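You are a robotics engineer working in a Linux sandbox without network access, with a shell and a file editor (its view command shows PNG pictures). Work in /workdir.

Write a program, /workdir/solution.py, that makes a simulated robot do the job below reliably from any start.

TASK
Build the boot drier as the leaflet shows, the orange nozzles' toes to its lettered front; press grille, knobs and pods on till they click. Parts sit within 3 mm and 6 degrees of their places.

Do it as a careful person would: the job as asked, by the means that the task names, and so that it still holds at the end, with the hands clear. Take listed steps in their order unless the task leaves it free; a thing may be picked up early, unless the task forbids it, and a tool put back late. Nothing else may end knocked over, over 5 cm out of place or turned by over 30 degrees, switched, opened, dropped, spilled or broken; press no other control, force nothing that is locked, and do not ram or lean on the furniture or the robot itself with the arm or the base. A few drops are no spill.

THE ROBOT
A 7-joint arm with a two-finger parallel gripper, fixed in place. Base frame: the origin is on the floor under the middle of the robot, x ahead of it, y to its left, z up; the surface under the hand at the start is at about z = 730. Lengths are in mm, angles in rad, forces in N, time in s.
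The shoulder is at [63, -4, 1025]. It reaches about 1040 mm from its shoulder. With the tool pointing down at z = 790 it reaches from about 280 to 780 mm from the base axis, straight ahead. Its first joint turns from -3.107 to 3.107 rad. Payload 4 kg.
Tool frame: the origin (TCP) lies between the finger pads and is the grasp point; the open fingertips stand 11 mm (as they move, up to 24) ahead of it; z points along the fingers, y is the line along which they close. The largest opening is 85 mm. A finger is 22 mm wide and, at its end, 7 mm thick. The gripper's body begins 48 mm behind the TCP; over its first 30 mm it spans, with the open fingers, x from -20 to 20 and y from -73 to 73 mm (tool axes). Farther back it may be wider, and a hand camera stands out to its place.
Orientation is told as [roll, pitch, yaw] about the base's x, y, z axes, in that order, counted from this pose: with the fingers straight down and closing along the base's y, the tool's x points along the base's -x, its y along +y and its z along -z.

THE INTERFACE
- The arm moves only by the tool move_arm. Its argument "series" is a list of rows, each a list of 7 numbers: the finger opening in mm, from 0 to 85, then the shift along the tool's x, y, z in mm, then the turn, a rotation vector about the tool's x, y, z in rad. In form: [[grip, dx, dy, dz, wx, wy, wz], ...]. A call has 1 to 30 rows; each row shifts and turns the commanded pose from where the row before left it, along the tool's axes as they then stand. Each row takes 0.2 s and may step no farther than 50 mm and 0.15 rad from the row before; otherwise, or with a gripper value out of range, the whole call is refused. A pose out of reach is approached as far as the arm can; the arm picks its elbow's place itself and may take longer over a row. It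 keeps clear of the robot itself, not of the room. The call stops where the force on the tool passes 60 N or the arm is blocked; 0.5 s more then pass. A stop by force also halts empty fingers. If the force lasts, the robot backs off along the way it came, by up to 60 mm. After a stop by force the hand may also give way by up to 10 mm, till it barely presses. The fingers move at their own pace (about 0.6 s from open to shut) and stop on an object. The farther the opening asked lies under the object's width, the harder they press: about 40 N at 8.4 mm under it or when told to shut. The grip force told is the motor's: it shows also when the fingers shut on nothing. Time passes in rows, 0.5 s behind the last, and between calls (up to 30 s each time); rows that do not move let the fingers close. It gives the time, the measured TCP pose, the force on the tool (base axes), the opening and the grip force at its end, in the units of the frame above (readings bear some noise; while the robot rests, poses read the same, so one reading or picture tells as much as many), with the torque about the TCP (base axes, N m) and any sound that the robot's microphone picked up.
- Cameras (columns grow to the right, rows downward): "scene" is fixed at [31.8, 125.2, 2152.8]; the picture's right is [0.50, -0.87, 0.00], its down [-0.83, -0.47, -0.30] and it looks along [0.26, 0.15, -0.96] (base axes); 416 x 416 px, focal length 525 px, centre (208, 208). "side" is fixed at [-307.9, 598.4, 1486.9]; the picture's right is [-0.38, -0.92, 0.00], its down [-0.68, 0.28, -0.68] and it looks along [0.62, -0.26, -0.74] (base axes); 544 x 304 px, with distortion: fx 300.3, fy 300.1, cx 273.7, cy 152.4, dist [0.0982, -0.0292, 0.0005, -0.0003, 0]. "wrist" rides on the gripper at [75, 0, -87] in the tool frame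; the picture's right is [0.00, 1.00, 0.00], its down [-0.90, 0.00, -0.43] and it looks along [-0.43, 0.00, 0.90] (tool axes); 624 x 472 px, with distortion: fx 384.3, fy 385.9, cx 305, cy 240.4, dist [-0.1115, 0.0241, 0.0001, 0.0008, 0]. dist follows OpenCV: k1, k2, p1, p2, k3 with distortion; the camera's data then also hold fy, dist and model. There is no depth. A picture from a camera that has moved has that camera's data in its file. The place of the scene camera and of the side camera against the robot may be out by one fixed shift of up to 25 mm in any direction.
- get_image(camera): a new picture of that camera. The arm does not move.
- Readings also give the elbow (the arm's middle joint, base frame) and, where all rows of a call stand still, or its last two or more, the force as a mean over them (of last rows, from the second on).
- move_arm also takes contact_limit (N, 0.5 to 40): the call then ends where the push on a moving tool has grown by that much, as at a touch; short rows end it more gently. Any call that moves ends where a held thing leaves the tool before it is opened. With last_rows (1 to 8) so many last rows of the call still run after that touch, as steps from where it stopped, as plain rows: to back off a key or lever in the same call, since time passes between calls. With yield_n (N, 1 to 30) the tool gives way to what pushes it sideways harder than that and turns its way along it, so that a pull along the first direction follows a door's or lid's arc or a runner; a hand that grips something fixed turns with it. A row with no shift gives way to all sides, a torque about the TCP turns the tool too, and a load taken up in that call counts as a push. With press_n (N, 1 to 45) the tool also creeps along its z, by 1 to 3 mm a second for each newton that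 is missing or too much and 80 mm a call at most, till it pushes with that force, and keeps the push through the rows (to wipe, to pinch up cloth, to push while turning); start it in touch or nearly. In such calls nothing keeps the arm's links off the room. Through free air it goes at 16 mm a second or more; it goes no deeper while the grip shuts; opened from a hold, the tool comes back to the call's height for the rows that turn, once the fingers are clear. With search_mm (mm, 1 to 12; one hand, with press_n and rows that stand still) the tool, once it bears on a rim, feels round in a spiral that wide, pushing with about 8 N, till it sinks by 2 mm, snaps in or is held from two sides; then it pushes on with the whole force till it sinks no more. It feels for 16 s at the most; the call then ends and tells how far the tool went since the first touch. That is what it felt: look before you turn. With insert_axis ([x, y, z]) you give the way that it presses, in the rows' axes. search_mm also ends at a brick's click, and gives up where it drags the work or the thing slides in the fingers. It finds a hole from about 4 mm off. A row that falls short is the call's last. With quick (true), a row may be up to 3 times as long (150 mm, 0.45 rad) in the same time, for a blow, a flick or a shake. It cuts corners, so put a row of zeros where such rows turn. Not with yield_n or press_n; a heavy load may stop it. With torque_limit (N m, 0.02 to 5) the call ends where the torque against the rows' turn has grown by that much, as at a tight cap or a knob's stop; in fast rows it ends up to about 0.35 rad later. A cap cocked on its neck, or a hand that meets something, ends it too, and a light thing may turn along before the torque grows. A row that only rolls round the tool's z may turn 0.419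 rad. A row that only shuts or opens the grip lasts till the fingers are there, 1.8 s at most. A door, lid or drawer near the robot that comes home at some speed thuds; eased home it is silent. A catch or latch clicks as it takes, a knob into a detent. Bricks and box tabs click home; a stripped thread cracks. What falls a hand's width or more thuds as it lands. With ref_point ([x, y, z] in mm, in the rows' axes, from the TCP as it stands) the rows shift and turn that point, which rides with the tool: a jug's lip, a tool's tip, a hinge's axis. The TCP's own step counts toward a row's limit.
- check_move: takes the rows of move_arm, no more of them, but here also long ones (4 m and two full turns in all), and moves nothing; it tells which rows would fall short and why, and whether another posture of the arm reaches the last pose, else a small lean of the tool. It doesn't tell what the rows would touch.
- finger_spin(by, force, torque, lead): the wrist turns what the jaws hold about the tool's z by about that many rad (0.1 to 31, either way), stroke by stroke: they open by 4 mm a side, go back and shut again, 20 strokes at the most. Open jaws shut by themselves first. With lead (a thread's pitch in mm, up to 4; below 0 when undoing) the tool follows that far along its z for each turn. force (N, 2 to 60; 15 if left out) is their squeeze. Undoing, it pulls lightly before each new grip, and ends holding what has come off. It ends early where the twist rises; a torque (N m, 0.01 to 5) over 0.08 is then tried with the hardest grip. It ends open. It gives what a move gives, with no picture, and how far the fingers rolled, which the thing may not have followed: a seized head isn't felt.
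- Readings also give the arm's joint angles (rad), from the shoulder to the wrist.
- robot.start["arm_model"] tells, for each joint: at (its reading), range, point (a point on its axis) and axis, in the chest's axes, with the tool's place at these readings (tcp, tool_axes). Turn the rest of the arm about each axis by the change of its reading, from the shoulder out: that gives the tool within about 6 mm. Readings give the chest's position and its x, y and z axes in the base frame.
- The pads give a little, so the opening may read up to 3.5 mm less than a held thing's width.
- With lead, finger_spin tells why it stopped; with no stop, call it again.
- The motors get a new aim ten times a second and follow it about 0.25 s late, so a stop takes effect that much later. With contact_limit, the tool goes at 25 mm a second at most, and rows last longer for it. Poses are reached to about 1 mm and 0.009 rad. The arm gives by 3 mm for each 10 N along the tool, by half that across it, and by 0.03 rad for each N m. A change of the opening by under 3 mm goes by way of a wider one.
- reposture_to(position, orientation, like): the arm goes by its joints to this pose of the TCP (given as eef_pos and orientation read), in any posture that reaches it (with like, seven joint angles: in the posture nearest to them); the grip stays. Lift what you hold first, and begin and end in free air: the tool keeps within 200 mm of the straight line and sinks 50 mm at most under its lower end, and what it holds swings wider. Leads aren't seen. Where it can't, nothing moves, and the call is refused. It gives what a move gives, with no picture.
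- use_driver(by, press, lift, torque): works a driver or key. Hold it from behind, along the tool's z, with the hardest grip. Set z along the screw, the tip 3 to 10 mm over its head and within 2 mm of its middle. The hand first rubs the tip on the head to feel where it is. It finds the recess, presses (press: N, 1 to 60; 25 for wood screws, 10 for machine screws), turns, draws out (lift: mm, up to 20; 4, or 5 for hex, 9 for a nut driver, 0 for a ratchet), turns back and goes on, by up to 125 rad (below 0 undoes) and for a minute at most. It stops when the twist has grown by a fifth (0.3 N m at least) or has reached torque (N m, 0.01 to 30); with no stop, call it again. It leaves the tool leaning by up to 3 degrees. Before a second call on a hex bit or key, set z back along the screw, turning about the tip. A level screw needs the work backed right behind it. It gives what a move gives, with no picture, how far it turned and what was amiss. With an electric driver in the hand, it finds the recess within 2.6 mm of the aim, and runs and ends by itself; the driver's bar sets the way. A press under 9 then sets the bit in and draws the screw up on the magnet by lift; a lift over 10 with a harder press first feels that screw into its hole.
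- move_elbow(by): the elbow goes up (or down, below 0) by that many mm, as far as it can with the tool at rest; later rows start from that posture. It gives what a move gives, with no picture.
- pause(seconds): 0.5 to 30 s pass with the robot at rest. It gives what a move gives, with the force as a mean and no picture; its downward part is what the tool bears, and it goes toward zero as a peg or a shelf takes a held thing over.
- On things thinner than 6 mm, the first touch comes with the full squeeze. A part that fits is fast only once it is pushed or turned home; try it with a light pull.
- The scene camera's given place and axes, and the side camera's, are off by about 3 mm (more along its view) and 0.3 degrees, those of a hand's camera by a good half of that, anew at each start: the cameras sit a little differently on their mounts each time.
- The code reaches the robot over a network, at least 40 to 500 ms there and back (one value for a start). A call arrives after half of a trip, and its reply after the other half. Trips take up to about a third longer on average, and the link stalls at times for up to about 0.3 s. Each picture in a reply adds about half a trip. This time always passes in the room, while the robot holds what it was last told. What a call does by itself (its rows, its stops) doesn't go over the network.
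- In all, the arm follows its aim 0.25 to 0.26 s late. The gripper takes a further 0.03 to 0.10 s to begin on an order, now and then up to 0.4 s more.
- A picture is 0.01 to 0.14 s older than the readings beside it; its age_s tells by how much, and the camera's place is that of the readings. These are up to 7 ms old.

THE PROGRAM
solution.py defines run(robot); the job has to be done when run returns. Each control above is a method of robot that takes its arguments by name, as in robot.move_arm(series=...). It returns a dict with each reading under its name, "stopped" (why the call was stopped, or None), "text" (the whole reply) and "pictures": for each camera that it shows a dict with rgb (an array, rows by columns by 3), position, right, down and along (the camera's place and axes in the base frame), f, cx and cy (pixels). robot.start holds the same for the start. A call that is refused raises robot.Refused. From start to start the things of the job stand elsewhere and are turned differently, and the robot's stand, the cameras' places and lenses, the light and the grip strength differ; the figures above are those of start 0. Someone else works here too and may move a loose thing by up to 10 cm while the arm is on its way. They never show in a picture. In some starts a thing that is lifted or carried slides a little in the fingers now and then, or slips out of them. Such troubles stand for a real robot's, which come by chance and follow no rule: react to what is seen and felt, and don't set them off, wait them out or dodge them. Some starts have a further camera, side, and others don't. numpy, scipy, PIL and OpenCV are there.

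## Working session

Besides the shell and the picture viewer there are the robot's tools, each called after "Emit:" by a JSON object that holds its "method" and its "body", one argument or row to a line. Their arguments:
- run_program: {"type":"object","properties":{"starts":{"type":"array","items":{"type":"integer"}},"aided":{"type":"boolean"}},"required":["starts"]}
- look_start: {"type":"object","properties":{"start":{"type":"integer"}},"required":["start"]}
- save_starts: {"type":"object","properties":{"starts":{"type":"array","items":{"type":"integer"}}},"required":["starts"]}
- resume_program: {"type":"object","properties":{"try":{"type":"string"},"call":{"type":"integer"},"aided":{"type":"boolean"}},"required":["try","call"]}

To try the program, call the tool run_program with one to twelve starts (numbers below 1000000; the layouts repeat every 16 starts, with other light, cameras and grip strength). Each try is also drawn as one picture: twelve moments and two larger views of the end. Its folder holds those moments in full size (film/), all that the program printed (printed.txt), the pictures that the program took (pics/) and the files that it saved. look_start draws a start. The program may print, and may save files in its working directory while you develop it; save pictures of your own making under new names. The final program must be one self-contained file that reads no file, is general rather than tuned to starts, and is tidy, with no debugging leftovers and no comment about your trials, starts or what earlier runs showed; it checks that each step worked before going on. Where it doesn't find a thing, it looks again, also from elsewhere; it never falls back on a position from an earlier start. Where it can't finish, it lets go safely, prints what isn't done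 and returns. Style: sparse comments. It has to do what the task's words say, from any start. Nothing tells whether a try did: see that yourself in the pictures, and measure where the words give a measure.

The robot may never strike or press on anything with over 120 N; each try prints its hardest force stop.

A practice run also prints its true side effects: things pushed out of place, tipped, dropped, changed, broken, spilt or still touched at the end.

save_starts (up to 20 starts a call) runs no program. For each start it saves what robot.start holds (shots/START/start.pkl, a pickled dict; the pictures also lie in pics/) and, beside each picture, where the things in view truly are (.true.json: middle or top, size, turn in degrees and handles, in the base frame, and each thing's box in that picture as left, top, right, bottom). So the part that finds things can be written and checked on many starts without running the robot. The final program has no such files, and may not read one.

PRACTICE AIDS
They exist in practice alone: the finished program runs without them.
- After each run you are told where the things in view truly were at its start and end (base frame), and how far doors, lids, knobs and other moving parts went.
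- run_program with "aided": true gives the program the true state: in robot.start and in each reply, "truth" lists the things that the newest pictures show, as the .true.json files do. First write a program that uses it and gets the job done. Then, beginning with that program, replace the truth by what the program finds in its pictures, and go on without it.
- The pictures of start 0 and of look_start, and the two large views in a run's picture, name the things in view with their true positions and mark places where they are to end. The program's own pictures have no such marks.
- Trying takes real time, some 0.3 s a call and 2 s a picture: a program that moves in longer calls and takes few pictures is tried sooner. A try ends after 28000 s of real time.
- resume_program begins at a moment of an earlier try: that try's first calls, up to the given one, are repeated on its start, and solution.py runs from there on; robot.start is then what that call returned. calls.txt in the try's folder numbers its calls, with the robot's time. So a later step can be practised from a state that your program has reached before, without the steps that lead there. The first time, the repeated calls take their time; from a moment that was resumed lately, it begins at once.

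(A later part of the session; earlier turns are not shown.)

```bash
cd /workdir; cat src/p4* src/p5*
```

```text
# ---------------------------------------------------------------- moving

UPPER_ARM, FOREARM, WRIST = 420.8, 314.3, 310.0


class Trouble(Exception):
    pass


class Arm:
    def __init__(self, robot):
        self.robot, self.grip, self.width, self.heard = robot, 85.0, None, ''
        self.bias, self.sightings = np.zeros(3), 0
        joints = np.array(robot.start['arm_model']['point'])
        self.shoulder = np.array([*joints[0, :2], joints[1, 2]]) + robot.start['chest position']
        self.read(robot.start)

    def read(self, reply):
        self.p = self.bias + reply['eef_pos']
        self.R = Rotation.from_euler('xyz', reply['orientation']).as_matrix() @ DOWN
        self.opening, self.roll = reply['opening'], reply['joint angles'][6] + np.pi
        self.stopped = reply['stopped']
        self.heard += str(reply.get('heard', ''))

    def agree(self, p):
        """Learns the offset between the readings and the tool's place as the camera's data give it."""
        self.sightings += 1
        change = (p - self.p) / min(self.sightings, 6)
        self.bias, self.p = self.bias + change, self.p + change

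    def rest(self):
        self.read(self.robot.pause(seconds=0.5))
        self.check_hold()

    def azimuth(self, p):
        return np.arctan2(p[1] - self.shoulder[1], p[0] - self.shoulder[0])

    def posture(self, p, R):
        """With the elbow up: the wrist's distance, its bend, the forearm's twist and the hand's roll (0 to 2 pi)."""
        wrist = p - WRIST * R[:, 2] - self.shoulder
        reach, out = norm(wrist), wrist * [1, 1, 0] / norm(wrist[:2])
        slope = angle(Z, wrist) + np.arccos(np.clip((reach ** 2 + FOREARM ** 2 - UPPER_ARM ** 2)
                                                    / (2 * reach * FOREARM), -1, 1))
        forearm = out * np.sin(slope) + Z * np.cos(slope)
        hinge = cross(forearm, R[:, 2])
        roll = np.arctan2(cross(R[:, 1], hinge) @ R[:, 2], hinge @ R[:, 1]) % TAU
        return reach, angle(forearm, R[:, 2]), angle(cross(Z, out), hinge), roll

    def strain(self, p, R):
        """How awkward a pose is for the arm; infinite where it is out of reach."""
        reach, bend, twist, roll = self.posture(p, R)
        if not (250 < reach < 730 and 0.3 < bend < 1.95 and twist < 1.7 and abs(roll - np.pi) < 2.65):
            return np.inf
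        return max(0, reach - 700, 280 - reach) / 30 + max(0, abs(roll - np.pi) - 2.1) * 2 + 0.3 * twist

    def polar(self, p, R, roll):
        """A pose as azimuth, radius, height, yaw and tilt about the arm's first axis, the yaw nearest to roll."""
        azimuth = self.azimuth(p)
        R = upright(-azimuth) @ R @ DOWN
        axis = cross(Z, R[:, 2])
        tilt = axis / (norm(axis) + 1e-12) * angle(Z, R[:, 2])
        yaw = roll + wrap(rotvec(turn(-tilt) @ R)[2] - roll)
        return np.array([azimuth, norm((p - self.shoulder)[:2]), p[2], yaw, tilt[0], tilt[1]])

    def pose(self, polar):
        """The inverse of polar, drawn in or out to where the wrist reaches."""
        azimuth, radius, z, yaw, *tilt = polar
        R = upright(azimuth) @ turn([*tilt, 0]) @ upright(yaw) @ DOWN
        p = np.array([*(self.shoulder + upright(azimuth) @ X * radius)[:2], z])
        wrist = p - WRIST * R[:, 2] - self.shoulder
        near, far = (np.sqrt(max(limit ** 2 - wrist[2] ** 2, 1)) for limit in (250, 730))
        p[:2] += wrist[:2] * (np.clip(norm(wrist[:2]), near, far) / norm(wrist[:2]) - 1)
        return p, R

    def arc(self, p, R, level=0.0):
        """Poses that rise to a level, swing about the arm's first axis and come down to the goal."""
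        a, b = self.polar(self.p, self.R, self.roll), self.polar(p, R, self.posture(p, R)[3])
        high_a, high_b = a.copy(), b.copy()
        high_a[2], high_b[2] = max(a[2], level), max(b[2], level)
        poses = []
        for u, v in ((a, high_a), (high_a, high_b), (high_b, b)):
            d = v - u
            n = max(norm([d[0] * max(u[1], v[1]), d[1], d[2]]) / 42, (abs(d[0] + d[3]) + norm(d[4:])) / 0.13)
            if n > 0.02:
                poses += [self.pose(w) for w in np.linspace(u, v, int(n) + 2)[1:]] + [self.pose(v)]
        return poses + [(p, R)]

    def rows(self, poses, step=48.0):
        rows, (p0, R0) = [], (self.p, self.R)
        for p, R in poses:
            shift, spin = p - p0, rotvec(R0.T @ R)
            n = int(max(norm(shift) / step, norm(spin) / 0.145)) + 1
            for i in range(n):
                rows.append([float(v) for v in (self.grip, *(shift / n @ R0 @ turn(spin * i / n)), *(spin / n))])
            p0, R0 = p, R
        return rows

    def call(self, rows, **options):
        try:
            self.read(self.robot.move_arm(series=rows, **options))
        except self.robot.Refused as refusal:
            raise Trouble(refusal)
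        if self.width and 'left the tool' in str(self.stopped):
            self.rest()
        self.check_hold()

    def check_hold(self):
        if self.width and self.opening < self.width - 7:
            self.width = None
            raise Trouble('it slipped out of the fingers')

    def follow(self, poses, step=48.0):
        rows = self.rows(poses, step)
        for i in range(0, len(rows), 30):
            self.call(rows[i:i + 30])
            if self.stopped:
                raise Trouble(self.stopped)
        p, R = poses[-1]
        if norm(p - self.p) > 15 or norm(rotvec(self.R.T @ R)) > 0.06:
            raise Trouble('the arm fell short')

    def shift(self, p, step=20.0):
        self.follow([(p, self.R)] * 2, step)

    def feel(self, p, limit, R=None, step=5.0):
        """Goes slowly toward a place and tells whether something was touched on the way."""
        rows = self.rows([(p, self.R if R is None else R)], max(step, norm(p - self.p) / 28))
        self.call(rows, contact_limit=limit)
        return self.stopped is not None

    def search(self):
        """Feels round on a rim for the way down."""
        self.call([[self.grip] + [0.0] * 6] * 2, press_n=10, search_mm=5, insert_axis=(-self.R[2]).tolist())
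        self.feel(self.p - 3 * Z, 4)

    def fingers(self, grip):
        self.grip, self.width = float(grip), None
        self.call([[self.grip] + [0.0] * 6] * 2)


def clearance(points, p, R, bodies):
    """The least distance from the bodies, up to 60 mm, of points that ride with the tool."""
    points = points @ R.T + p
    low, high = points.min(0) - 160, points.max(0) + 160
    near = [b for b in bodies if not isinstance(b.shape, Kind) or ((b.p > low) & (b.p < high)).all()]
    return min(distance(near, points).min(), 60)


def crowding(points, p, R, bodies):
    """A cost for little room about the hand, infinite where it would touch."""
    if clearance(points, p, R, bodies) < 1.5:
        return np.inf
    return (max(0, 9 - clearance(points, p + 6 * Z, R, bodies)) / 3) ** 2


def cheapest(options, extra, patience=400, enough=400):
    """The option (cost, ...) with the least sum of its cost and extra(*rest), as (sum, result of extra)."""
    best = (np.inf, None)
    for cost, *rest in sorted(options, key=lambda option: option[0])[:patience]:
        if cost >= best[0] - 0.15 or not enough:
            break
        more, result = extra(*rest)
        enough -= int(more < np.inf)
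        if cost + more < best[0]:
            best = (cost + more, result)
    return best

# ---------------------------------------------------------------- planning

class Slot:
    """A place in the assembly: the foot's seat in the base's frame and the height at which it first engages."""

    def __init__(self, label, kind, at, seat, mouth, on=None, shoulder=None):
        self.label, self.kind, self.at, self.seat, self.mouth = label, kind, at, seat, mouth
        self.on, self.shoulder = on, shoulder

    def body(self, world):
        p = world.base.world([*self.at, self.seat])
        if self.on in world.placed:
            p[:2] = world.placed[self.on].p[:2]
        return Body(self.kind, p, upright(rotvec(world.base.R)[2] - np.pi / 2))


def leaflet_steps():
    sides = ('left', 'right')
    names = [f'{row} {side}' for row in ('rear', 'front') for side in sides]
    risers = [Slot(f'{name} riser', RISER, at, 0, 20) for name, at in zip(names, REAR + FRONT)]
    extensions = [Slot(f'{side} extension', EXTENSION, s.at, 75, 95, s) for side, s in zip(sides, risers)]
    return ([Slot('blue knob', BLUE_KNOB, TIME, 0, 12.5), Slot('red knob', RED_KNOB, HEAT, 0, 12.5),
             Slot('filter', FILTER, (0, 0), 0, 9.5)]
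            + [Slot(f'{side} pod', POD, at, 0, 12) for side, at in zip(sides, SOCKETS)]
            + [Slot('grille', GRILLE, (0, 0), 0, 18)] + risers
            + [Slot(f'{name} cup', CUP, s.at, 26, 95, s, shoulder=75) for name, s in zip(names, risers)]
            + extensions + [Slot(f'{side} cone', CONE, s.at, 75, 95, s) for side, s in zip(sides, risers[2:])]
            + [Slot(f'{side} boot', BOOT, s.at, 130, 150, s) for side, s in zip(sides, extensions)])


class Grasp:
    """A way to take a part: its pose in the tool's frame, the opening to come with, and where it is to go."""

    def __init__(self, part, hold, width, opening, back):
        self.part, self.hold, self.width, self.opening, self.back = part, hold, width, opening, back
        self.goal, self.direct = None, False

    def pose(self, back=0.0):
        p, R = self.part.holder(self.hold)
        return p - back * R[:, 2], R


def floor_poses(hold, width, stance):
    """How a held part can be left on a floor at the origin: standing (stance 0), lying (1) or upside down (2).

    Each pose comes with the hand's lean; a round part left aslant rocks onto its foot.
    """
    kind, poses = hold.shape, []
    slant = 0.45 * np.arctan2(2 * kind.radius, kind.height)
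    for lean in ([0, slant, -slant][:3 if kind.round else 1], [kind.lying, -kind.lying], [np.pi] * kind.round)[stance]:
        part = Body(kind, np.zeros(3), turn((Y if kind.round else X) * lean))
        part.p -= [*part.middle[:2], part.world(kind.corners)[:, 2].min()]
        p, R = part.holder(hold)
        if R[2, 2] < -0.45 and (hand_points(width, width) @ R[2]).min() + p[2] > 1.5:
            poses.append((np.arccos(min(-R[2, 2], 1)), part))
    return poses


Grip = collections.namedtuple('Grip', 'cost hold width tips leans')


@functools.lru_cache(maxsize=None)
def grips_for(kind):
    """The ways to hold a kind of part, each with the least lean of the hand that leaves it in each stance."""
    ways, grips = [], []
    for rank, grip in enumerate(kind.grips):
        spins = [0] if kind.round else np.arange(24) * TAU / 24 if rank else (0, np.pi)
        ways += [(2 * (rank > 0), upright(spin) @ turn(Y * tilt), *grip)
                 for spin in spins for tilt in np.arange(48) * TAU / 48]
    if kind.round and kind.height < 76:
        ways += [(3, turn(Y * np.pi / 2) @ upright(side * np.pi / 2), kind.height / 2, kind.height, 4)
                 for side in (-1, 1)]
    for cost, R, site, width, depth in ways:
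        for less in range(0, depth, 3):
            hold = Body(kind, Z * (tip_ahead(width) - depth + less) - site * (R @ DOWN)[2], (R @ DOWN).T)
            if hold.distance(hand_points(width + 4, width)).min() > 0.5:
                leans = [min([lean for lean, _ in floor_poses(hold, width, stance)], default=np.inf)
                         for stance in range(3)]
                tips = grid([-11, 11], [-width / 2 - 10, width / 2 + 10], [tip_ahead(width)]) - hold.p
                grips.append(Grip(cost + 0.3 * less, hold, width, tips, leans))
    return grips


class Planner:
    HOVER, RELEASE = 14, 14
    TILTS = np.vstack([np.zeros(3), CIRCLE[::6] * 0.22, CIRCLE[::6] * 0.44])

    def __init__(self, arm, world):
        self.arm, self.world = arm, world

    @staticmethod
    def grips_on(part):
        """The grips that come to a part from above, as (cost, part turned about its axis, grip)."""
        grips, turns = grips_for(part.shape), [part.R]
        if part.shape.round:
            level = part.R.T @ cross(Z, part.R[:, 2])
            first = np.arctan2(-level[0], level[1]) if norm(level) > 0.1 else 0.0
            turns = [part.R @ upright(first + spin) for spin in np.arange(24) * TAU / 24]
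        ups = np.einsum('gij,tj->tgi', [grip.hold.R for grip in grips], np.array(turns)[:, 2])
        leans, slopes = np.arccos(np.clip(-ups[..., 2], -1, 1)), np.abs(ups[..., 1])
        tips = np.einsum('tgi,gki->tgk', ups, [grip.tips for grip in grips]).min(2)
        above = tips > (part.shape.corners @ part.R[2]).min() + 1
        parts = [Body(part.shape, part.p, R) for R in turns]
        return [(grips[g].cost + 1.5 * leans[t, g] + 3 * slopes[t, g], parts[t], grips[g])
                for t, g in np.argwhere((leans < 1.07) & (slopes < 0.62) & above)]

    def reach_for(self, part, grip, others):
        """The cost of coming to a grip, with the grasp."""
        (p, R), width = part.holder(grip.hold), grip.width
        top = max(self.world.tray.p[2] + 103, part.world(part.shape.corners)[:, 2].max() + 22)
        back = np.clip((top - p[2]) / -R[2, 2] + 25, 55, 135)
        cost = max(self.arm.strain(q, R) for q in (p, p - back * R[:, 2], p + 45 * Z))
        best = (np.inf, None)
        for spare, extra in ((6, 2), (10, 0.7), (18, 0)) if cost < np.inf else ():
            opening = min(width + spare, 85)
            points = hand_points(opening, width)
            total = cost + extra + crowding(points, p, R, others)
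            if total == np.inf:
                break
            on_the_way = (p - k * R[:, 2] for k in (10, 22, 0.6 * back, back))
            if total < best[0] and all(clearance(points, q, R, others) > 2 and clearance(points, q, R, [part]) > 0.5
                                       for q in on_the_way):
                best = (total, Grasp(part, grip.hold, width, opening, back))
        return best

    def leave_cost(self, goal, hold, width, rise, others):
        p, R = goal.holder(hold)
        cost = max(self.arm.strain(q, R) for q in (p, p + rise * Z, p - 70 * R[:, 2]))
        if cost == np.inf or R[2, 2] > -0.45 or clearance(hand_points(width, width), p, R, others) < 0.8:
            return np.inf, None
        points = hand_points(min(width + self.RELEASE, 85), width)
        if any(clearance(points, p - back * R[:, 2], R, others) < 3 for back in (35, 70)):
            return np.inf, None
        return cost + crowding(points, p, R, others), goal

    def seat(self, slot, hold, width, others):
        """The best turn of a held part in its slot."""
        seat, options = slot.body(self.world), []
        for spin in np.arange(16) * TAU / 16 if slot.kind.round else [0]:
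            goal = Body(slot.kind, seat.p, upright(spin) @ seat.R)
            p, R = goal.holder(hold)
            options.append((norm((p + R @ CAMERA - self.world.base.p)[:2]) / 200, goal))
        rise = slot.mouth - slot.seat + self.HOVER + 10
        return cheapest(options, lambda goal: self.leave_cost(goal, hold, width, rise, others))

    def free_spots(self, part, others, shun):
        """Roomy places on the tray for a part, each with a cost."""
        tray = self.world.tray
        a, b, _ = tray.shape.solids[0][1] - 50
        spots = tray.world(grid(np.arange(-a, a, 20), np.arange(-b, b, 20), [0]))
        room = distance([body for body in others if body is not tray and body is not self.world.table], spots + 12 * Z)
        room = np.minimum(room, distance(shun, spots) - 90) - np.hypot(*part.shape.corners[:, :2].T).max()
        cost = np.abs(norm((spots - self.arm.shoulder)[:, :2]) - 470) / 90 + norm(spots - part.p) / 400
        cost, chosen = cost + np.maximum(0, 75 - room) / 14, []
        for i in np.argsort(cost):
            if room[i] > 12 and len(chosen) < 8 and all(norm(spots[i] - spot) > 55 for _, spot in chosen):
                chosen.append((cost[i], spots[i]))
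        return chosen

    def onward(self, part, stance, others):
        """The cost of taking a part up so that it can be left in a better stance."""
        options = [option for option in self.grips_on(part) if min(option[2].leans[:stance]) < 0.95]
        return cheapest(options, lambda turned, grip: self.reach_for(turned, grip, others), 40, 3)[0]

    def rest(self, hold, width, spots, stance, others, known):
        """The best pose on a free spot in which to leave a held part for a better grasp; known caches onward."""
        kind, options = hold.shape, []
        for (lean, part), (cost, spot), spin in itertools.product(floor_poses(hold, width, stance), spots,
                                                                  np.arange(12) * TAU / 12):
            goal, out = part.carried(spot, upright(spin)), upright(self.arm.azimuth(spot)) @ X
            if not stance:
                cost += 2 * goal.lean if kind.round else 2 * max(0, goal.R[:, 0] @ out + 0.3)
            options.append((cost + 2 * lean ** 2, goal))

        def check(goal):
            if distance(others, goal.world(kind.corners) + 16 * Z).min() < 12:
                return np.inf, None
            key = (*goal.p.round(), *goal.R[:, 2 if kind.round else 0].round(1))
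            cost = known.get(key, 0) + self.leave_cost(goal, hold, width, 45, others)[0]
            if stance and cost < np.inf and key not in known:
                known[key] = self.onward(goal, stance, others) / 2
                cost += known[key]
            return cost, goal

        return cheapest(options, check, enough=10)

    def berth(self, hold, width, others):
        """A pose in which to be rid of a held part: in the best stance, else turned as it is."""
        part = hold.carried(self.arm.p, self.arm.R)
        spots = self.free_spots(part, others, [])
        if not spots:
            raise Trouble('there is no room to put it down')
        part.p = part.p + spots[0][1] - [*part.middle[:2], part.world(part.shape.corners)[:, 2].min()]
        return next(filter(None, (self.rest(hold, width, spots, stance, others, {})[1] for stance in range(3))), part)

    def grasp(self, part, slot, failed=(), shun=()):
        """Plans to take a part straight to its slot, if any, or else to where it can be taken up better."""
        others, known = self.world.bodies(without=part), {}
        grips, spots = self.grips_on(part), self.free_spots(part, others, shun)
        starts, ends = {}, {}

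        def whole(i, stance):
            _, turned, grip = grips[i]
            if i not in starts:
                starts[i] = self.reach_for(turned, grip, others)
            cost, grasp = starts[i]
            if grasp is None:
                return np.inf, None
            key = (grip.hold, stance)
            if key not in ends:
                ends[key] = (self.seat(slot, grip.hold, grip.width, others) if stance is None
                             else self.rest(grip.hold, grip.width, spots, stance, others, known))
            grasp = copy.copy(grasp)
            grasp.goal, grasp.direct = ends[key][1], stance is None
            p, R = grasp.pose()
            cost += 3 * sum(norm(p - q) < 30 and abs(R[:, 1] @ Q[:, 1]) > 0.9 for q, Q in failed)
            return cost + ends[key][0] + 0.08 * abs(self.arm.posture(p, R)[3] - self.arm.roll), grasp

        best = (np.inf, None)
        for stance, price in [(None, 0)] * bool(slot) + [(0, 9), (1, 20), (2, 31)]:
            if best[0] > price + 4:
                options = []
                for i, (cost, _, grip) in enumerate(grips):
                    tilt = angle(grip.hold.R[:, 2], -Z)
                    if stance is None and tilt < 0.55 and (grip.cost < 2 or not part.shape.clicks):
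                        options.append((cost + 2.5 * tilt, i, stance))
                    elif stance is not None and grip.leans[stance] < np.inf:
                        options.append((price + cost + grip.leans[stance] ** 2, i, stance))
                best = min(best, cheapest(options, whole, 1500, 150 if stance is None else 20), key=lambda result: result[0])
        return best

    def drag(self, part):
        """Plans to draw a hemmed-in part toward the open with the shut fingers on its top: pose and stroke."""
        others, points, options = self.world.bodies(without=part), hand_points(0, 0), []
        corners = part.world(part.shape.corners)
        top = corners[corners[:, 2] > corners[:, 2].max() - 2]
        top = np.r_[(top.min(0) + top.max(0))[:2] / 2, corners[:, 2].max()]
        halo = corners[::3, None] + lathe((12, 5), (25, 25), (45, 60))[::4]
        before = (distance(others, halo) < 0).mean()
        for stroke in CIRCLE[::3] * 30:
            room = distance(others, corners + 3 * Z + stroke * np.linspace(0, 1, 4)[:, None, None]).min(1)
            after = (distance(others, halo + stroke) < 0).mean()
            if after < before and room.min() > min(room[0], 1) - 1 and self.world.on_table((top + 3 * stroke)[:2]):
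                for tilt, yaw in itertools.product(self.TILTS[:9], np.arange(12) * TAU / 12):
                    R = turn(tilt) @ upright(yaw) @ DOWN
                    cost = 5 * after / before + 3 * norm(tilt) - abs(R[:, 0] @ stroke) / 30
                    options.append((cost, top - R[:, 2] * tip_ahead(0), R, stroke))

        def check(p, R, stroke):
            stops = [q + rise * Z for q in (p, p + stroke) for rise in (0, 40)]
            cost = max(self.arm.strain(q, R) for q in stops)
            clear = cost < np.inf and all(clearance(points, q, R, others) > 1.5 for q in stops)
            return cost if clear else np.inf, (p, R, stroke)

        return cheapest(options, check, 1500)[1]

    def vantage(self, target, sight, span):
        """A clear pose from which the camera sees a target from span away, along about that sight."""
        arm, options, points = self.arm, [], hand_points(85, 85)
        bodies, azimuth = self.world.bodies(), arm.azimuth(target)
        for tilt, yaw, extra in itertools.product(self.TILTS, np.arange(1, 12) * TAU / 12, (0, 50)):
            R = upright(azimuth) @ turn(tilt) @ upright(yaw) @ DOWN
            cost = 3 * angle(R @ SIGHT, sight) + 0.4 * norm(tilt) + extra / 70 + 0.1 * abs(yaw - arm.roll)
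            options.append((cost, target - R @ (SIGHT * (span + extra) + CAMERA), R))

        def check(p, R):
            cost, line = arm.strain(p, R), np.linspace(target, p + R @ CAMERA, 12)[2:]
            if cost == np.inf or clearance(points, p, R, bodies) < 20 or p[2] < self.world.tray.p[2] + 105:
                return np.inf, None
            return 0.4 * cost + 3 * (distance(bodies, line).min() < 0), (p, R)

        return cheapest(options, check)[1]

    def route(self, p, R, points):
        """The lowest arc to a pose that keeps the points of hand and load clear of everything."""
        arm, bodies = self.arm, self.world.bodies()
        level = min(p[2], arm.p[2])
        if norm((p - arm.p)[:2]) > 45 or norm(rotvec(arm.R.T @ R)) > 0.5:
            level = max(level, self.world.tray.p[2] + 108 - min((points @ Q[2]).min() for Q in (R, arm.R)))
        first, last = clearance(points, arm.p, arm.R, bodies), clearance(points, p, R, bodies)
        tried = []
        for rise in range(0, 300, 25):
            poses = arm.arc(p, R, level + rise)
            run = np.cumsum([norm(a[0] - b[0]) + 60 * norm(rotvec(a[1].T @ b[1]))
                             for a, b in zip([(arm.p, arm.R)] + poses, poses)])
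            wanted = np.minimum(20, np.minimum(first + 0.2 * run, last + 0.2 * (run[-1] - run)) - 2)
            room = np.array([clearance(points, *pose, bodies) for pose in poses])
            if (room > wanted).all():
                return poses
            if (room > np.minimum(wanted, 0)).all():
                tried.append((np.minimum(room - wanted, 0).sum(), poses))
        if not tried:
            raise Trouble('there is no clear way')
        return max(tried, key=lambda way: way[0])[1]
```

```bash
cd /workdir; cat src/p6*
```

```text
# ---------------------------------------------------------------- the job

class Job:
    def __init__(self, robot):
        self.robot, self.arm, self.eye = robot, Arm(robot), Eye()
        self.steps, self.failed, self.blocked, self.jams = leaflet_steps(), [], [], 0
        self.world = self.planner = self.sector = None
        self.hold = self.held_view = None

    def todo(self):
        return [slot for slot in self.steps if self.world is None or slot not in self.world.placed]

    def uncovered(self):
        """The filled slots whose parts can still be taken off."""
        tops = {slot.at: slot for slot in self.steps if slot in self.world.placed}
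        return [slot for slot in tops.values() if not slot.kind.clicks]

    def held(self):
        return self.hold.carried(self.arm.p, self.arm.R)

    def hand(self, opening):
        points = hand_points(round(opening), round(opening))
        return np.vstack([points, self.hold.world(self.hold.shape.corners)]) if self.hold else points

    def go(self, p, R, grip=85.0):
        """Travels to a pose; empty fingers take the given opening as soon as there is room."""
        arm = self.arm
        if self.world is None:
            return arm.follow(arm.arc(p, R))
        if not self.hold and grip != arm.grip:
            rises = [rise for rise in range(0, 200, 15)
                     if clearance(self.hand(grip), arm.p + rise * Z, arm.R, self.world.parts()) > 8]
            if rises and rises[0]:
                self.go(arm.p + rises[0] * Z, arm.R, arm.grip)
            arm.grip = grip
        arm.follow(self.planner.route(p, R, self.hand(arm.width or arm.grip)))

    # ---- looking

    def look(self):
        self.arm.rest()
        view = View(self.robot.get_image(camera='wrist')['pictures']['wrist'], self.eye, self.arm.opening)
        self.arm.agree(view.hand[0])
        return view

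    def look_from(self, poses):
        views = []
        for pose in filter(None, poses):
            self.go(*pose)
            views.append(self.look())
        return views

    def find_sector(self):
        """The azimuths between which the overhead camera shows the tray's felt."""
        view = View(self.robot.get_image(camera='scene')['pictures']['scene'], Eye())
        rows, columns = np.nonzero(ndimage.binary_erosion(felt_mask(view.rgb), np.ones((3, 3))))
        if len(rows) > 500:
            offsets = view.on_plane(np.c_[columns, rows], TABLE_Z + TRAY_HEIGHT) - self.arm.shoulder
            offsets = offsets[norm(offsets[:, :2]) < 900]
            if len(offsets) > 500:
                return np.percentile(np.arctan2(offsets[:, 1], offsets[:, 0]), [0.5, 99.5]) + [0.2, -0.2]
        return self.arm.azimuth(self.arm.p) + np.array([-0.6, 0.6])

    def stations(self, radius=560):
        """Poses high over the table, there and back again with the camera on the other side."""
        azimuths = np.linspace(*self.sector, 5)
        stops = [(a, np.pi / 2) for a in azimuths] + [(a, 1.5 * np.pi) for a in azimuths[::-1]]
        return [((self.arm.shoulder + upright(azimuth) @ X * radius) * [1, 1, 0] + (TABLE_Z + 370) * Z,
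                 upright(azimuth + yaw) @ turn(Y * 0.15) @ DOWN)
                for azimuth, yaw in (stops if self.arm.roll < np.pi else stops[::-1])]

    def comb(self):
        """Closer views of the whole table."""
        tray, (a, b, _) = self.world.tray, self.world.tray.shape.solids[0][1]
        return self.look_from(self.planner.vantage(tray.world([x, y, 0]), -Z, 280)
                              for y, way in ((-b - 20, 1), (0, -1), (b + 40, 1))
                              for x in np.linspace(-a - 60, a + 60, 7)[::way])

    def close_views(self, part):
        axis = part.R[:, 2]
        heading = np.arctan2(axis[1], axis[0]) if part.lean > 0.2 else self.arm.azimuth(part.p)
        return self.look_from(self.planner.vantage(part.middle, upright(heading + a) @ turn(Y * 0.65) @ -Z, 190)
                              for a in (0, np.pi / 2, np.pi))

    def get_bearings(self):
        """Finds tray and base, calibrates the camera on them and finds the parts."""
        views = []
        for radius in (560, 470, 620):
            self.sector = self.find_sector()
            views += self.look_from(self.stations(radius))
            felt = np.vstack([np.log(v.smooth + 8)[felt_mask(v.rgb) & (v.open > 0)][::20] for v in views])
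            if len(felt) < 1000:
                continue
            self.eye.felt = np.median(felt, 0)
            tray = find_tray(views)
            base = tray and find_base(views, tray)
            if base:
                self.world = World(views, tray, calibrate(base, views))
                self.planner = Planner(self.arm, self.world)
                return self.take_stock(views)
        raise Trouble('the base is nowhere to be seen')

    def follow_base(self, views, hiding=()):
        """Keeps up with a nudged base; tells whether the views show it about where it was."""
        world = self.world
        before = settle_base(world.base, views, world, hiding, ())
        after = settle_base(world.base, views, world, hiding, (12, 8, 5, 3, 2) if before.score < 0.6 else ())
        studs = np.c_[FRONT + REAR, np.zeros(4)]
        if after.score > max(before.score + 0.12, 0.4) and norm(after.world(studs) - before.world(studs)).max() > 2.2:
            world.move_base(after)
        return max(before.score, after.score) > 0.3

    def regain_base(self):
        """Takes views of the whole table, and finds the base in them wherever it now stands."""
        world, views = self.world, self.look_from(self.stations())
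        if not self.follow_base(views):
            base = spot_base(views, world.tray, world.placed)
            base = base and settle_base(base, views, world, (), (8, 6, 4, 3, 2, 2))
            if not base or base.score < 0.33:
                raise Trouble('the base is nowhere to be seen')
            world.move_base(base)
        return views

    def take_stock(self, views):
        """Finds the parts that are still needed, combing the table if the views lack some."""
        world = self.world
        for more in (list, self.comb):
            views = views + more()
            wanted = collections.Counter(slot.kind for slot in self.todo())
            wanted.subtract(part.shape for part in world.loose)
            find_parts(+wanted, views, world, world.tray.p, 620)
            if len(world.loose) >= len(self.todo()):
                break

    def survey(self):
        """Looks anew at the base, at what is on its posts, and at the loose parts."""
        world, views, todo = self.world, self.regain_base(), self.todo()
        on_posts = [self.inspect(slot) for slot in self.uncovered() if not self.sits(slot, views, 1.0)]
        on_posts += [self.inspect(slot) for slot in todo
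                     if slot.kind is todo[0].kind and find_on_post(slot, views, world).score > LIKELY]
        world.loose = [part for part in on_posts if part]
        self.take_stock(views)

    def sits(self, slot, views, limit):
        part = find_on_post(slot, views, self.world)
        return part.score > LIKELY and misfit(part, slot.body(self.world)) < limit

    def inspect(self, slot):
        """Settles from close views whether a slot is filled; a part that sits amiss on it is loose, and returned."""
        world, seat = self.world, slot.body(self.world)
        world.placed[slot] = seat
        part = find_on_post(slot, self.close_views(seat), world)
        if part.score > LIKELY and misfit(part, seat) < 0.8 and not slot.kind.clicks:
            return None
        del world.placed[slot]
        if part.score > LIKELY:
            part.examined = True
            world.loose.append(part)
            return part

    def examine(self, part):
        """Looks closely at a loose part."""
        world, views = self.world, self.close_views(part)
        if views:
            world.loose.remove(part)
            found = find_parts({part.shape: 1}, views, world, part.middle, 70, close=True)
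            if not found:
                world.ghosts.append(part)
                raise Trouble(f'the {part.shape.name} is not where it was')
            part = found[0]
        part.examined = True
        return part

    # ---- handling

    def choose(self, slot):
        """The handiest loose part for a slot, with its grasp if there is one; what lies on the base comes first."""
        world, plans = self.world, []
        parts = list(filter(world.on_base, world.loose)) or [part for part in world.loose if part.shape is slot.kind]
        for part in sorted(parts, key=lambda part: (not world.stands(part), norm(part.p - world.base.p))):
            if world.doubts(part) and not part.examined:
                part = self.examine(part)
            plans.append((*self.planner.grasp(part, slot if part.shape is slot.kind else None, self.failed), part))
            if plans[-1][0] < 9:
                break
        if not plans:
            raise Trouble(f'no {slot.kind.name} is to be seen')
        return min(plans, key=lambda plan: plan[0])[1:]

    def drag(self, part):
        """Draws a part a little way into the open, if there is a way."""
        arm, plan = self.arm, self.planner.drag(part)
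        if plan:
            p, R, stroke = plan
            self.go(p + 40 * Z, R, 0)
            arm.fingers(0)
            arm.feel(p + 8 * Z, 3)
            arm.feel(p - 8 * Z, 3, step=2)
            arm.feel(arm.p + stroke - 1.2 * Z, 15)
            arm.shift(arm.p + 40 * Z)
            part.p, part.score, part.examined = part.p + 0.6 * stroke, 0.0, False
        return plan

    def make_room(self, part):
        """A neighbour of a hemmed-in part, with the grasp that sets it aside."""
        world = self.world
        slots = {world.placed[slot]: slot for slot in self.uncovered() if world.on_base(part)}
        gaps = {other: other.distance(part.middle + [0 * Z, 50 * Z, 100 * Z]).mean() for other in [*world.loose, *slots]}
        for other in sorted(gaps, key=gaps.get):
            grasp = other is not part and gaps[other] < 150 and self.planner.grasp(other, None, self.failed, [part])[1]
            if grasp:
                if other in slots:
                    world.loose.append(world.placed.pop(slots[other]))
                return grasp, other
        raise Trouble(f'the {part.shape.name} is out of reach')

    def post_of(self, part):
        """The empty slot that a part is on or over, if any."""
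        return next((slot for slot in self.todo()
                     if slot.kind is part.shape and norm((slot.body(self.world).p - part.p)[:2]) < 20), None)

    def pick(self, grasp, part):
        """Takes a part, unless the last look at it calls for a closer one first."""
        arm, world, name = self.arm, self.world, part.shape.name
        self.go(*grasp.pose(grasp.back), grasp.opening)
        seen = sight_part(grasp.part, self.look(), world.screens(part))
        if seen.score > 0.25 and not part.examined and (seen.score < 0.5 or norm(seen.p - part.p) > 2.5):
            self.examine(part)
            return False
        if seen.score < 0.25 or norm(seen.p - part.p) > 4:
            part.examined = False
            raise Trouble(f'the {name} is not where it was')
        grasp.part = seen
        p, R = grasp.pose()
        self.failed.append((p, R))
        arm.follow([grasp.pose(grasp.back)] * 2)
        for back in (16, 6, 0):
            if arm.feel(p - back * R[:, 2], 5, R if back > 6 else None):
                raise Trouble(f'the fingers met something on the way to the {name}')
        arm.fingers(0)
        if abs(arm.opening - grasp.width + 0.7) > 3:
            arm.fingers(grasp.opening)
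            raise Trouble(f'the fingers missed the {name}')
        self.held_view = self.look()
        self.hold, arm.width = measure_hold(grasp, self.held_view, world), arm.opening
        world.loose.remove(part)
        if not self.lift():
            raise Trouble(f'the {name} is stuck')
        return True

    def lift(self):
        """Raises the held part off its floor or its post, if it comes."""
        part = self.held()
        slot = self.post_of(part)
        rise = self.world.base.p[2] + slot.mouth + Planner.HOVER - part.p[2] if slot else 30
        return rise < 2 or not self.arm.feel(self.arm.p + rise * Z, 7)

    def track(self):
        """Measures anew how the held part sits in the fingers, and tells how far it has slid."""
        view, hold = self.look(), self.hold
        self.hold, self.held_view = track_hold(hold, self.held_view, view), view
        return norm(self.hold.p - hold.p)

    def hover(self, goal, height):
        p, R = goal.holder(self.hold)
        self.go(p + height * Z, R)
        return self.track()

    def lower(self, goal, height, limit=6.0, align=False):
        """Takes the held part's foot to a height above a goal; tells whether it touched something first."""
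        R = goal.holder(self.hold)[1] if align else self.arm.R
        shift = goal.p + height * Z - R @ self.hold.p - self.arm.p
        shift[:2] *= max(0.4, 1 - 0.6 / (norm(shift[:2]) + 1e-6))  # a small error is mostly the arm's scatter
        return self.arm.feel(self.arm.p + shift, limit, R)

    def line_up(self, slot):
        """Brings the held part just above its slot, and returns the pose in which it is to end."""
        world, kind = self.world, slot.kind
        for _ in range(4):
            hold = Body(kind, self.hold.p + Z * (0 if kind.clicks else 4), self.hold.R)  # loose fits may sink home
            goal = self.planner.seat(slot, hold, round(self.arm.width), world.bodies())[1]
            if goal is None:
                raise Trouble(f'the {kind.name} sits badly in the fingers')
            slid = self.hover(goal, slot.mouth - slot.seat + Planner.HOVER)
            if not self.follow_base([self.held_view], [self.held()]):
                self.regain_base()
                self.hover(Body(kind, slot.body(world).p, goal.R), slot.mouth - slot.seat + Planner.HOVER)
            if slid < 2 and norm(slot.body(world).p - goal.p) < 0.1:
                return goal
        raise Trouble(f'the {kind.name} could not be lined up')

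    def push_home(self, slot, goal):
        """Lowers the held part onto its seat, feeling for the way where it bears on a rim."""
        def hangs(above):
            return 'snap' not in arm.heard and self.held().p[2] > goal.p[2] + above

        arm, mouth = self.arm, slot.mouth - slot.seat
        arm.heard = ''
        for ledge, stop in [(mouth, 0)] if slot.shoulder is None else [(mouth, 58), (slot.shoulder - slot.seat, 0)]:
            for above in (7, 4, 2):
                if self.lower(goal, ledge + above, align=above > 5):
                    break
            self.lower(goal, stop or -3)
            if hangs(stop + 2.5):
                self.track()
            if hangs(stop + 2.5):
                arm.search()
                self.lower(goal, stop or -3)
            if hangs((ledge + stop) / 2):
                return False
        if slot.kind.clicks and 'snap' not in arm.heard:
            arm.feel(arm.p - 14 * Z, 16, step=2)
        return 'snap' in arm.heard or not slot.kind.clicks

    def let_go(self):
        arm, part = self.arm, self.held()
        arm.fingers(min(arm.width + Planner.RELEASE + 2, 85))
        self.hold = None
        behind = max(0, -((part.world(part.shape.corners) - arm.p) @ arm.R[:, 2]).min())
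        arm.shift(arm.p - arm.R[:, 2] * (behind + 42))
        return part

    def insert(self, slot):
        """Fits the held part, lets go of it and checks how it sits."""
        world = self.world
        for _ in range(3):
            if self.push_home(slot, self.line_up(slot)) or not self.lift():
                break
            self.track()
        else:
            raise Trouble('it did not go home')
        part = self.let_go()
        seat = world.placed[slot] = slot.body(world)
        part = sight_placed(part, seat, self.look(), world.screens(seat))
        if part.score > 0.5 and misfit(part, seat) < 0.55:
            world.placed[slot] = part
        elif not slot.kind.clicks and not self.inspect(slot) and slot not in world.placed:
            raise Trouble('it did not stay in its place')

    def put_down(self, goal):
        self.hover(goal, 25)
        self.lower(goal, 8, 4, align=True)
        self.lower(goal, -8, 4)
        if self.held().p[2] > goal.p[2] + 10:
            self.blocked.append(goal)
            raise Trouble('something is in the way')
        self.world.loose.append(self.let_go())

    def attempt(self, slot):
        grasp, part = self.choose(slot)
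        if grasp is None:
            self.jams += 1
            if self.jams % 3 and self.drag(part):
                return
            grasp, part = self.make_room(part)
        if not self.pick(grasp, part):
            return
        if grasp.direct:
            self.insert(slot)
        else:
            self.put_down(grasp.goal)
        if slot in self.world.placed:
            self.failed = []

    def recover(self):
        """Gets the hand empty and clear."""
        arm, world = self.arm, self.world
        arm.rest()
        if not arm.width:
            self.hold = None
            if clearance(self.hand(arm.opening), arm.p, arm.R, world.parts()) < 20 or arm.p[2] < world.base.p[2] + 40:
                arm.shift(arm.p - arm.R[:, 2] * 60)
        elif self.lift():
            self.track()
            self.put_down(self.planner.berth(self.hold, round(arm.width), world.bodies() + self.blocked))
        else:
            self.let_go()

    def work(self):
        self.get_bearings()
        rounds, upset = collections.Counter(), False
        while True:
            slot = next(iter(self.todo()), None)
            rounds[slot] += 1
            if rounds[slot] > 20:
                raise Trouble('too many setbacks')
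            try:
                if slot and not upset:
                    self.attempt(slot)
                    continue
                if upset:
                    self.recover()
                self.survey()
                if not self.todo():
                    return
                upset = False
            except Trouble as trouble:
                print(f'{slot.label if slot else "last look"}: {trouble}')
                upset = True

    def withdraw(self):
        if self.world:
            self.recover()
            self.go(*self.stations()[0])


def run(robot):
    job = Job(robot)
    for stage in (job.work, job.withdraw):
        try:
            stage()
        except Trouble as trouble:
            print('Stopped:', trouble)
    left = ', '.join(slot.label for slot in job.todo())
    print(f'Not done: {left}.' if left else 'The boot drier is built.')
```

```bash
cd /workdir; cat dev/build.py dev/dbg.py dev/x_drop.py dev/h.py dev/t31.py dev/t35.py
```

```text
import glob,sys
src=''.join(open(f).read() for f in sorted(glob.glob('/workdir/src/p[0-9]*.py')))
if 'final' not in sys.argv: src+=open('/workdir/dev/dbg.py').read()
for a in sys.argv[1:]:
    if a.endswith('.py'): src+=open(a).read()
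open('/workdir/solution.py','w').write(src)
compile(src,'s','exec'); print(len(src.splitlines()),'lines')


# ======================= DEV ONLY =======================
import pickle, time, sys, traceback
np.set_printoptions(precision=2, suppress=True, linewidth=200)
LOG, REC, ST = [], [], dict(n=0, t=0.0, rep=None)
def log(*a):
    LOG.append('%d %.0fs ' % (ST['n'], ST['t']) + ' '.join(str(x) for x in a))
def bd(b): return None if b is None else dict(kind=getattr(b.shape, 'name', 'x'), p=b.p.copy(), R=b.R.copy(), score=b.score)
def fb(b): return '%s p%s lean%.1f yaw%.1f sc%.2f' % (getattr(b.shape, 'name', ''), b.p.round(1), np.degrees(b.lean), np.degrees(np.arctan2(b.R[1, 0], b.R[0, 0])), b.score)
class Spy:
    def __init__(s, r): s.r, s.start, s.Refused = r, r.start, r.Refused
    def __getattr__(s, name):
        def f(**kw):
            rep = getattr(s.r, name)(**kw); ST['n'] += 1; ST['t'] = rep.get('t', ST['t']); ST['rep'] = rep
            if name == 'move_arm':
                o = {k: v for k, v in kw.items() if k != 'series'}
                if rep['stopped'] or rep.get('heard') or 'press_n' in o:
                    log('   .', o, rep['eef_pos'], 'F', rep['ft_force'], 'op', rep['opening'], rep.get('heard', ''), (rep['stopped'] or '')[:110], rep['text'][:260].replace('\n', '|') if 'press_n' in o else '')
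            return rep
        return f
def wrapm(cls, name, after=None, before=None):
    old = getattr(cls, name) if isinstance(cls, type) else cls[name]
    def new(*a, **k):
        if before: before(*a, **k)
        r = old(*a, **k)
        if after: after(r, *a, **k)
        return r
    if isinstance(cls, type): setattr(cls, name, new)
    else: cls[name] = new
def _look(v, job):
    fr = [f.name for f in traceback.extract_stack() if f.name not in ('new', '_look', 'run', 'work', '_run')][-3:]
    w = job.world; v.n = ST['n']
    REC.append(dict(n=ST['n'], tag='/'.join(fr), opening=job.arm.opening, read=(job.arm.p - job.arm.bias, job.arm.R.copy()), hand=v.hand, hold=bd(job.hold), truth=ST['rep'].get('truth'),
                    error=job.eye.error.copy(), felt=job.eye.felt, slot=job.todo()[0].label if job.todo() else None,
                    base=w and bd(w.base), tray=w and bd(w.tray), loose=w and [bd(b) for b in w.loose], placed=w and {s.label: bd(b) for s, b in w.placed.items()}))
wrapm(Job, 'look', _look)
G = globals()
wrapm(Job, 'get_bearings', lambda r, j: log('bearings eye', j.eye.error, 'bias', j.arm.bias, 'base', fb(j.world.base)))
wrapm(Job, 'take_stock', lambda r, j, *a: log('stock', len(j.world.loose), 'of', len(j.todo()), [fb(p) for p in j.world.loose if p.score < 0.66 or not j.world.stands(p)]))
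wrapm(Job, 'attempt', None, lambda j, s: log('==', s.label))
wrapm(Job, 'examine', lambda r, j, p: log(' examine', fb(p), '->', fb(r)))
wrapm(Job, 'drag', lambda r, j, p: log(' DRAG', r and r[2].round()))
wrapm(Job, 'make_room', lambda r, j, p: log(' MAKE ROOM', fb(r[1])))
wrapm(Job, 'choose', lambda r, j, s: log(' NO PLAN', fb(r[1])) if r[0] is None else log(' plan', fb(r[1]), 'tilt%.0f beta%.0f' % (np.degrees(angle(r[0].pose()[1][:, 2], -Z)), np.degrees(angle(r[0].hold.R[:, 2], -Z))), 'op', r[0].opening, 'roll%.1f' % j.arm.posture(*r[0].pose())[3], '' if r[0].direct else 'VIA ' + fb(r[0].goal)))
wrapm(G, 'sight_part', lambda r, p, *a: log(' sight d', (r.p - p.p).round(1), 'sc%.2f' % r.score))
wrapm(G, 'measure_hold', lambda r, g, v, w: log(' hold', r.p.round(2), 'vs plan', (r.p - g.hold.p).round(2), 'vs seen', (r.p - g.part.seen_from(*v.hand).p).round(2), 'rot', np.degrees(rotvec(r.R @ g.hold.R.T)).round(1), 'sc%.2f' % r.score))
wrapm(G, 'track_hold', lambda r, h, *a: log(' track d', (r.p - h.p).round(2), 'rot', np.degrees(rotvec(r.R @ h.R.T)).round(1), 'sc%.2f' % r.score))
wrapm(G, 'sight_placed', lambda r, p, s, *a: log(' placed vs held', (r.p - p.p).round(2), 'vs seat', (r.p - s.p).round(2), 'sc%.2f' % r.score, '' if r.shape.round else 'yaw %.1f' % np.degrees(rotvec(r.R @ s.R.T)[2])))
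wrapm(G, 'settle_base', lambda r, b, views, w, h, reaches: (len(reaches) or r.score < 0.6) and log(' base', len(views), 'views', 'fit' if len(reaches) else 'as is', 'd', (r.p - w.base.p).round(1), 'yaw %.2f' % np.degrees(rotvec(r.R @ w.base.R.T)[2]), 'sc%.2f' % r.score))
wrapm(World, 'move_base', None, lambda w, b: log(' MOVE BASE', (b.p - w.base.p).round(1)))
wrapm(G, 'find_on_post', lambda r, s, views, w: log(' onpost', s.label, len(views), 'views d', (r.p - s.body(w).p).round(1), 'lean%.1f' % np.degrees(r.lean), 'misfit%.2f' % misfit(r, s.body(w)), 'sc%.2f' % r.score))
wrapm(Job, 'inspect', None, lambda j, s: log(' INSPECT', s.label))
wrapm(Job, 'survey', None, lambda j: log(' SURVEY'))
wrapm(Job, 'comb', None, lambda j: log(' COMB'))
wrapm(Job, 'put_down', None, lambda j, g: log(' PUT DOWN', fb(g)))
wrapm(Job, 'push_home', lambda r, j, s, g: log(' home', r, (j.held().p - g.p).round(1), j.arm.heard))
def _lower(r, j, goal, h, *a, **k):
    ST.setdefault('low', []).append('%s%s' % ((j.held().p - goal.p).round(1), '!' if r else ''))
    if r or h < 0: log(' low', ' '.join(ST.pop('low')), 'lean%.1f' % np.degrees(angle(j.held().R[:, 2], goal.R[:, 2])))
wrapm(Job, 'lower', _lower)
_run = run
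def run(robot):
    global print
    say = print
    def print(*a): log('PRINT', *a); say('[%d]' % ST['n'], *a)
    t0 = time.process_time()
    try:
        _run(Spy(robot))
    except Exception:
        log(traceback.format_exc()); say(traceback.format_exc()[-700:])
    say('calls', ST['n'], 'sim %.0f' % ST['t'], 'cpu %.0f' % (time.process_time() - t0))
    open('log.txt', 'w').write('\n'.join(LOG) + '\n'); pickle.dump(REC, open('rec.pkl', 'wb'))

# ---- DEV: let go of some parts on the way, to exercise the recovery
DROP = dict(n=6)
_hover, _follow = Job.hover, Arm.follow
def _hover2(job, goal, height):
    if 'rng' not in DROP:
        DROP['rng'] = np.random.default_rng(int(job.robot.start['pictures']['scene']['rgb'].sum()))
        DROP['slots'] = [job.steps[i] for i in DROP['rng'].choice(20, DROP['n'], replace=False)]
    slot = job.todo()[0]
    if slot in DROP['slots'] and norm(goal.p - slot.body(job.world).p) < 1:
        DROP['slots'].remove(slot); DROP['now'] = True
    return _hover(job, goal, height)
def _follow2(arm, poses, step=48.0):
    if DROP.pop('now', False):
        rows = arm.rows(poses, step)[:30]; k = int(DROP['rng'].integers(3, max(len(rows) - 3, 4)))
        for row in rows[k:]: row[0] = min(85.0, arm.width + 25)
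        arm.grip, arm.width = rows[-1][0], None
        arm.call(rows[:k + 4]); log(' DEV DROP row', k, 'of', len(rows), arm.p.round())
        raise Trouble('dev drop')
    return _follow(arm, poses, step)
Job.hover, Arm.follow = _hover2, _follow2
import glob, pickle, time, sys, json
src=''.join(open(f).read() for f in sorted(glob.glob('/workdir/src/p[0-9]*.py')))
open('/workdir/dev/sol.py','w').write(src)
sys.path.insert(0,'/workdir/dev')
from sol import *
from data import *
COUNTS={BLUE_KNOB:1,RED_KNOB:1,FILTER:1,POD:2,GRILLE:1,RISER:4,CUP:4,EXTENSION:2,CONE:2,BOOT:2}
np.set_printoptions(precision=2,suppress=True,linewidth=170)
def mkviews(ds,eye=None,op=85):
    eye=eye or Eye(); V=[View(d,eye,op) for d in ds]
    if eye.felt is None: eye.felt=np.median(np.vstack([np.log(v.smooth+8)[felt_mask(v.rgb)&(v.open>0)][::20] for v in V]),0)
    return V
def ld(run,n): return pickle.load(open(f'/workdir/runs/{run}/x_{n}.pkl','rb'))
def drawb(v,bodies,size=400,pad=12,hiding=(),full=False,col=(255,0,255)):
    ps=[v.project(outline(v,b,hiding,2.5)[0]) for b in bodies]; p=np.vstack(ps)
    im=np.clip(v.rgb[...,::-1],0,255).astype(np.uint8).copy()
    if full:
        for q in p: cv2.circle(im,tuple(np.round(q).astype(int)),0,col,-1)
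        im[(v.open==0)&(cv2.dilate(v.open,np.ones((3,3)))>0)]=(0,255,255)
        return im[::-1,::-1].copy()
    if len(p)==0: return np.zeros((size,size,3),np.uint8)
    c=(p.max(0)+p.min(0))/2; h=(p.max(0)-p.min(0)).max()/2+pad; k=size/2/h
    im=cv2.warpAffine(im,np.array([[-k,0,size/2+k*c[0]],[0,-k,size/2+k*c[1]]]),(size,size),flags=cv2.INTER_CUBIC)
    for q in size/2-(p-c)*k: cv2.circle(im,tuple(np.round(q).astype(int)),1 if size>300 else 0,col,-1)
    return im
def sheet(ims,n,out='/workdir/v/a.png'):
    ims=list(ims)
    while len(ims)%n: ims.append(ims[0]*0)
    cv2.imwrite(out,np.vstack([np.hstack(ims[i:i+n]) for i in range(0,len(ims),n)]))
def label(im,t): cv2.putText(im,t,(2,12),0,0.42,(0,0,0),3); cv2.putText(im,t,(2,12),0,0.42,(255,255,255),1); return im
KINDS={k.name:k for k in COUNTS}
def mb(d,shape=None):
    if d is None: return None
    b=Body(shape or KINDS[d['kind']],d['p'],d['R']); b.score=d['score']; return b
class Run:
    def __init__(s,name):
        s.dir=glob.glob(f'/workdir/runs/*{name}')[0]; s.rec=pickle.load(open(s.dir+'/rec.pkl','rb')); s.eye=Eye(); s.eye.felt=s.rec[-1]['felt']; s.eye.error=s.rec[-1]['error'].copy()
        s.by={r['n']:r for r in s.rec}
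        fs=sorted(glob.glob(s.dir+'/pics/*_wrist.png'),key=lambda f:int(f.split('/')[-1].split('_')[0]))[-len(s.rec):]
        for r,f in zip(s.rec,fs): r['file']=f
    def view(s,r):
        if not isinstance(r,dict): r=s.by[r]
        d=json.load(open(r['file'][:-3]+'json')); d['rgb']=cv2.imread(r['file'])[...,::-1]
        v=View(d,s.eye,r['opening']); v.n=r['n']; v.rec=r; assert norm(v.hand[0]-r['hand'][0])<0.3; return v
    def tag(s,t): return [r for r in s.rec if t in r['tag']]
from h import *
class Rb: pass
def mkarm(s):
    r=Rb(); r.start=pickle.load(open(f'../shots/{s%16}/start.pkl','rb')); return Arm(r)
def replay(r,n):
    x=r.by[n]
    if not hasattr(r,'w'):
        V=[r.view(y) for y in r.rec[:10]]; r.w=World(V,find_tray(V),mb(x['base'],BASE))
    w=r.w; w.base=mb(x['base'],BASE)
    steps=leaflet_steps(); w.loose=[mb(d) for d in x['loose']]; w.placed={s:mb(x['placed'][s.label]) for s in steps if s.label in x['placed']}
    arm=mkarm(int(r.dir.split('start')[-1])); arm.p,arm.R=x['hand']; arm.roll=arm.posture(arm.p,arm.R)[3]
    return w,arm,Planner(arm,w),steps
from t31 import *
def crop(v,p,half=40,size=200):
    c=v.project(np.array(p,float)); k=size/2/(half*384/norm(v.given-p)); im=v.rgb[...,::-1].copy()
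    return label(cv2.warpAffine(im,np.array([[-k,0,size/2+k*c[0]],[0,-k,size/2+k*c[1]]]),(size,size),flags=cv2.INTER_CUBIC),str(v.n))
def views(r,a,b): return [r.view(x) for x in r.rec if a<=x['n']<=b]
if __name__=='__main__':
    r=Run('012_start0'); ims=[]
    for a,b,p in ((81,91,[364,335,752]),(143,153,[334,264,752]),(276,284,[136,513,752]),(330,340,[360,240,752]),(406,414,[302,483,826])):
        ims+=[crop(v,p,30) for v in views(r,a,b)][-3:]
    sheet(ims,6)
```

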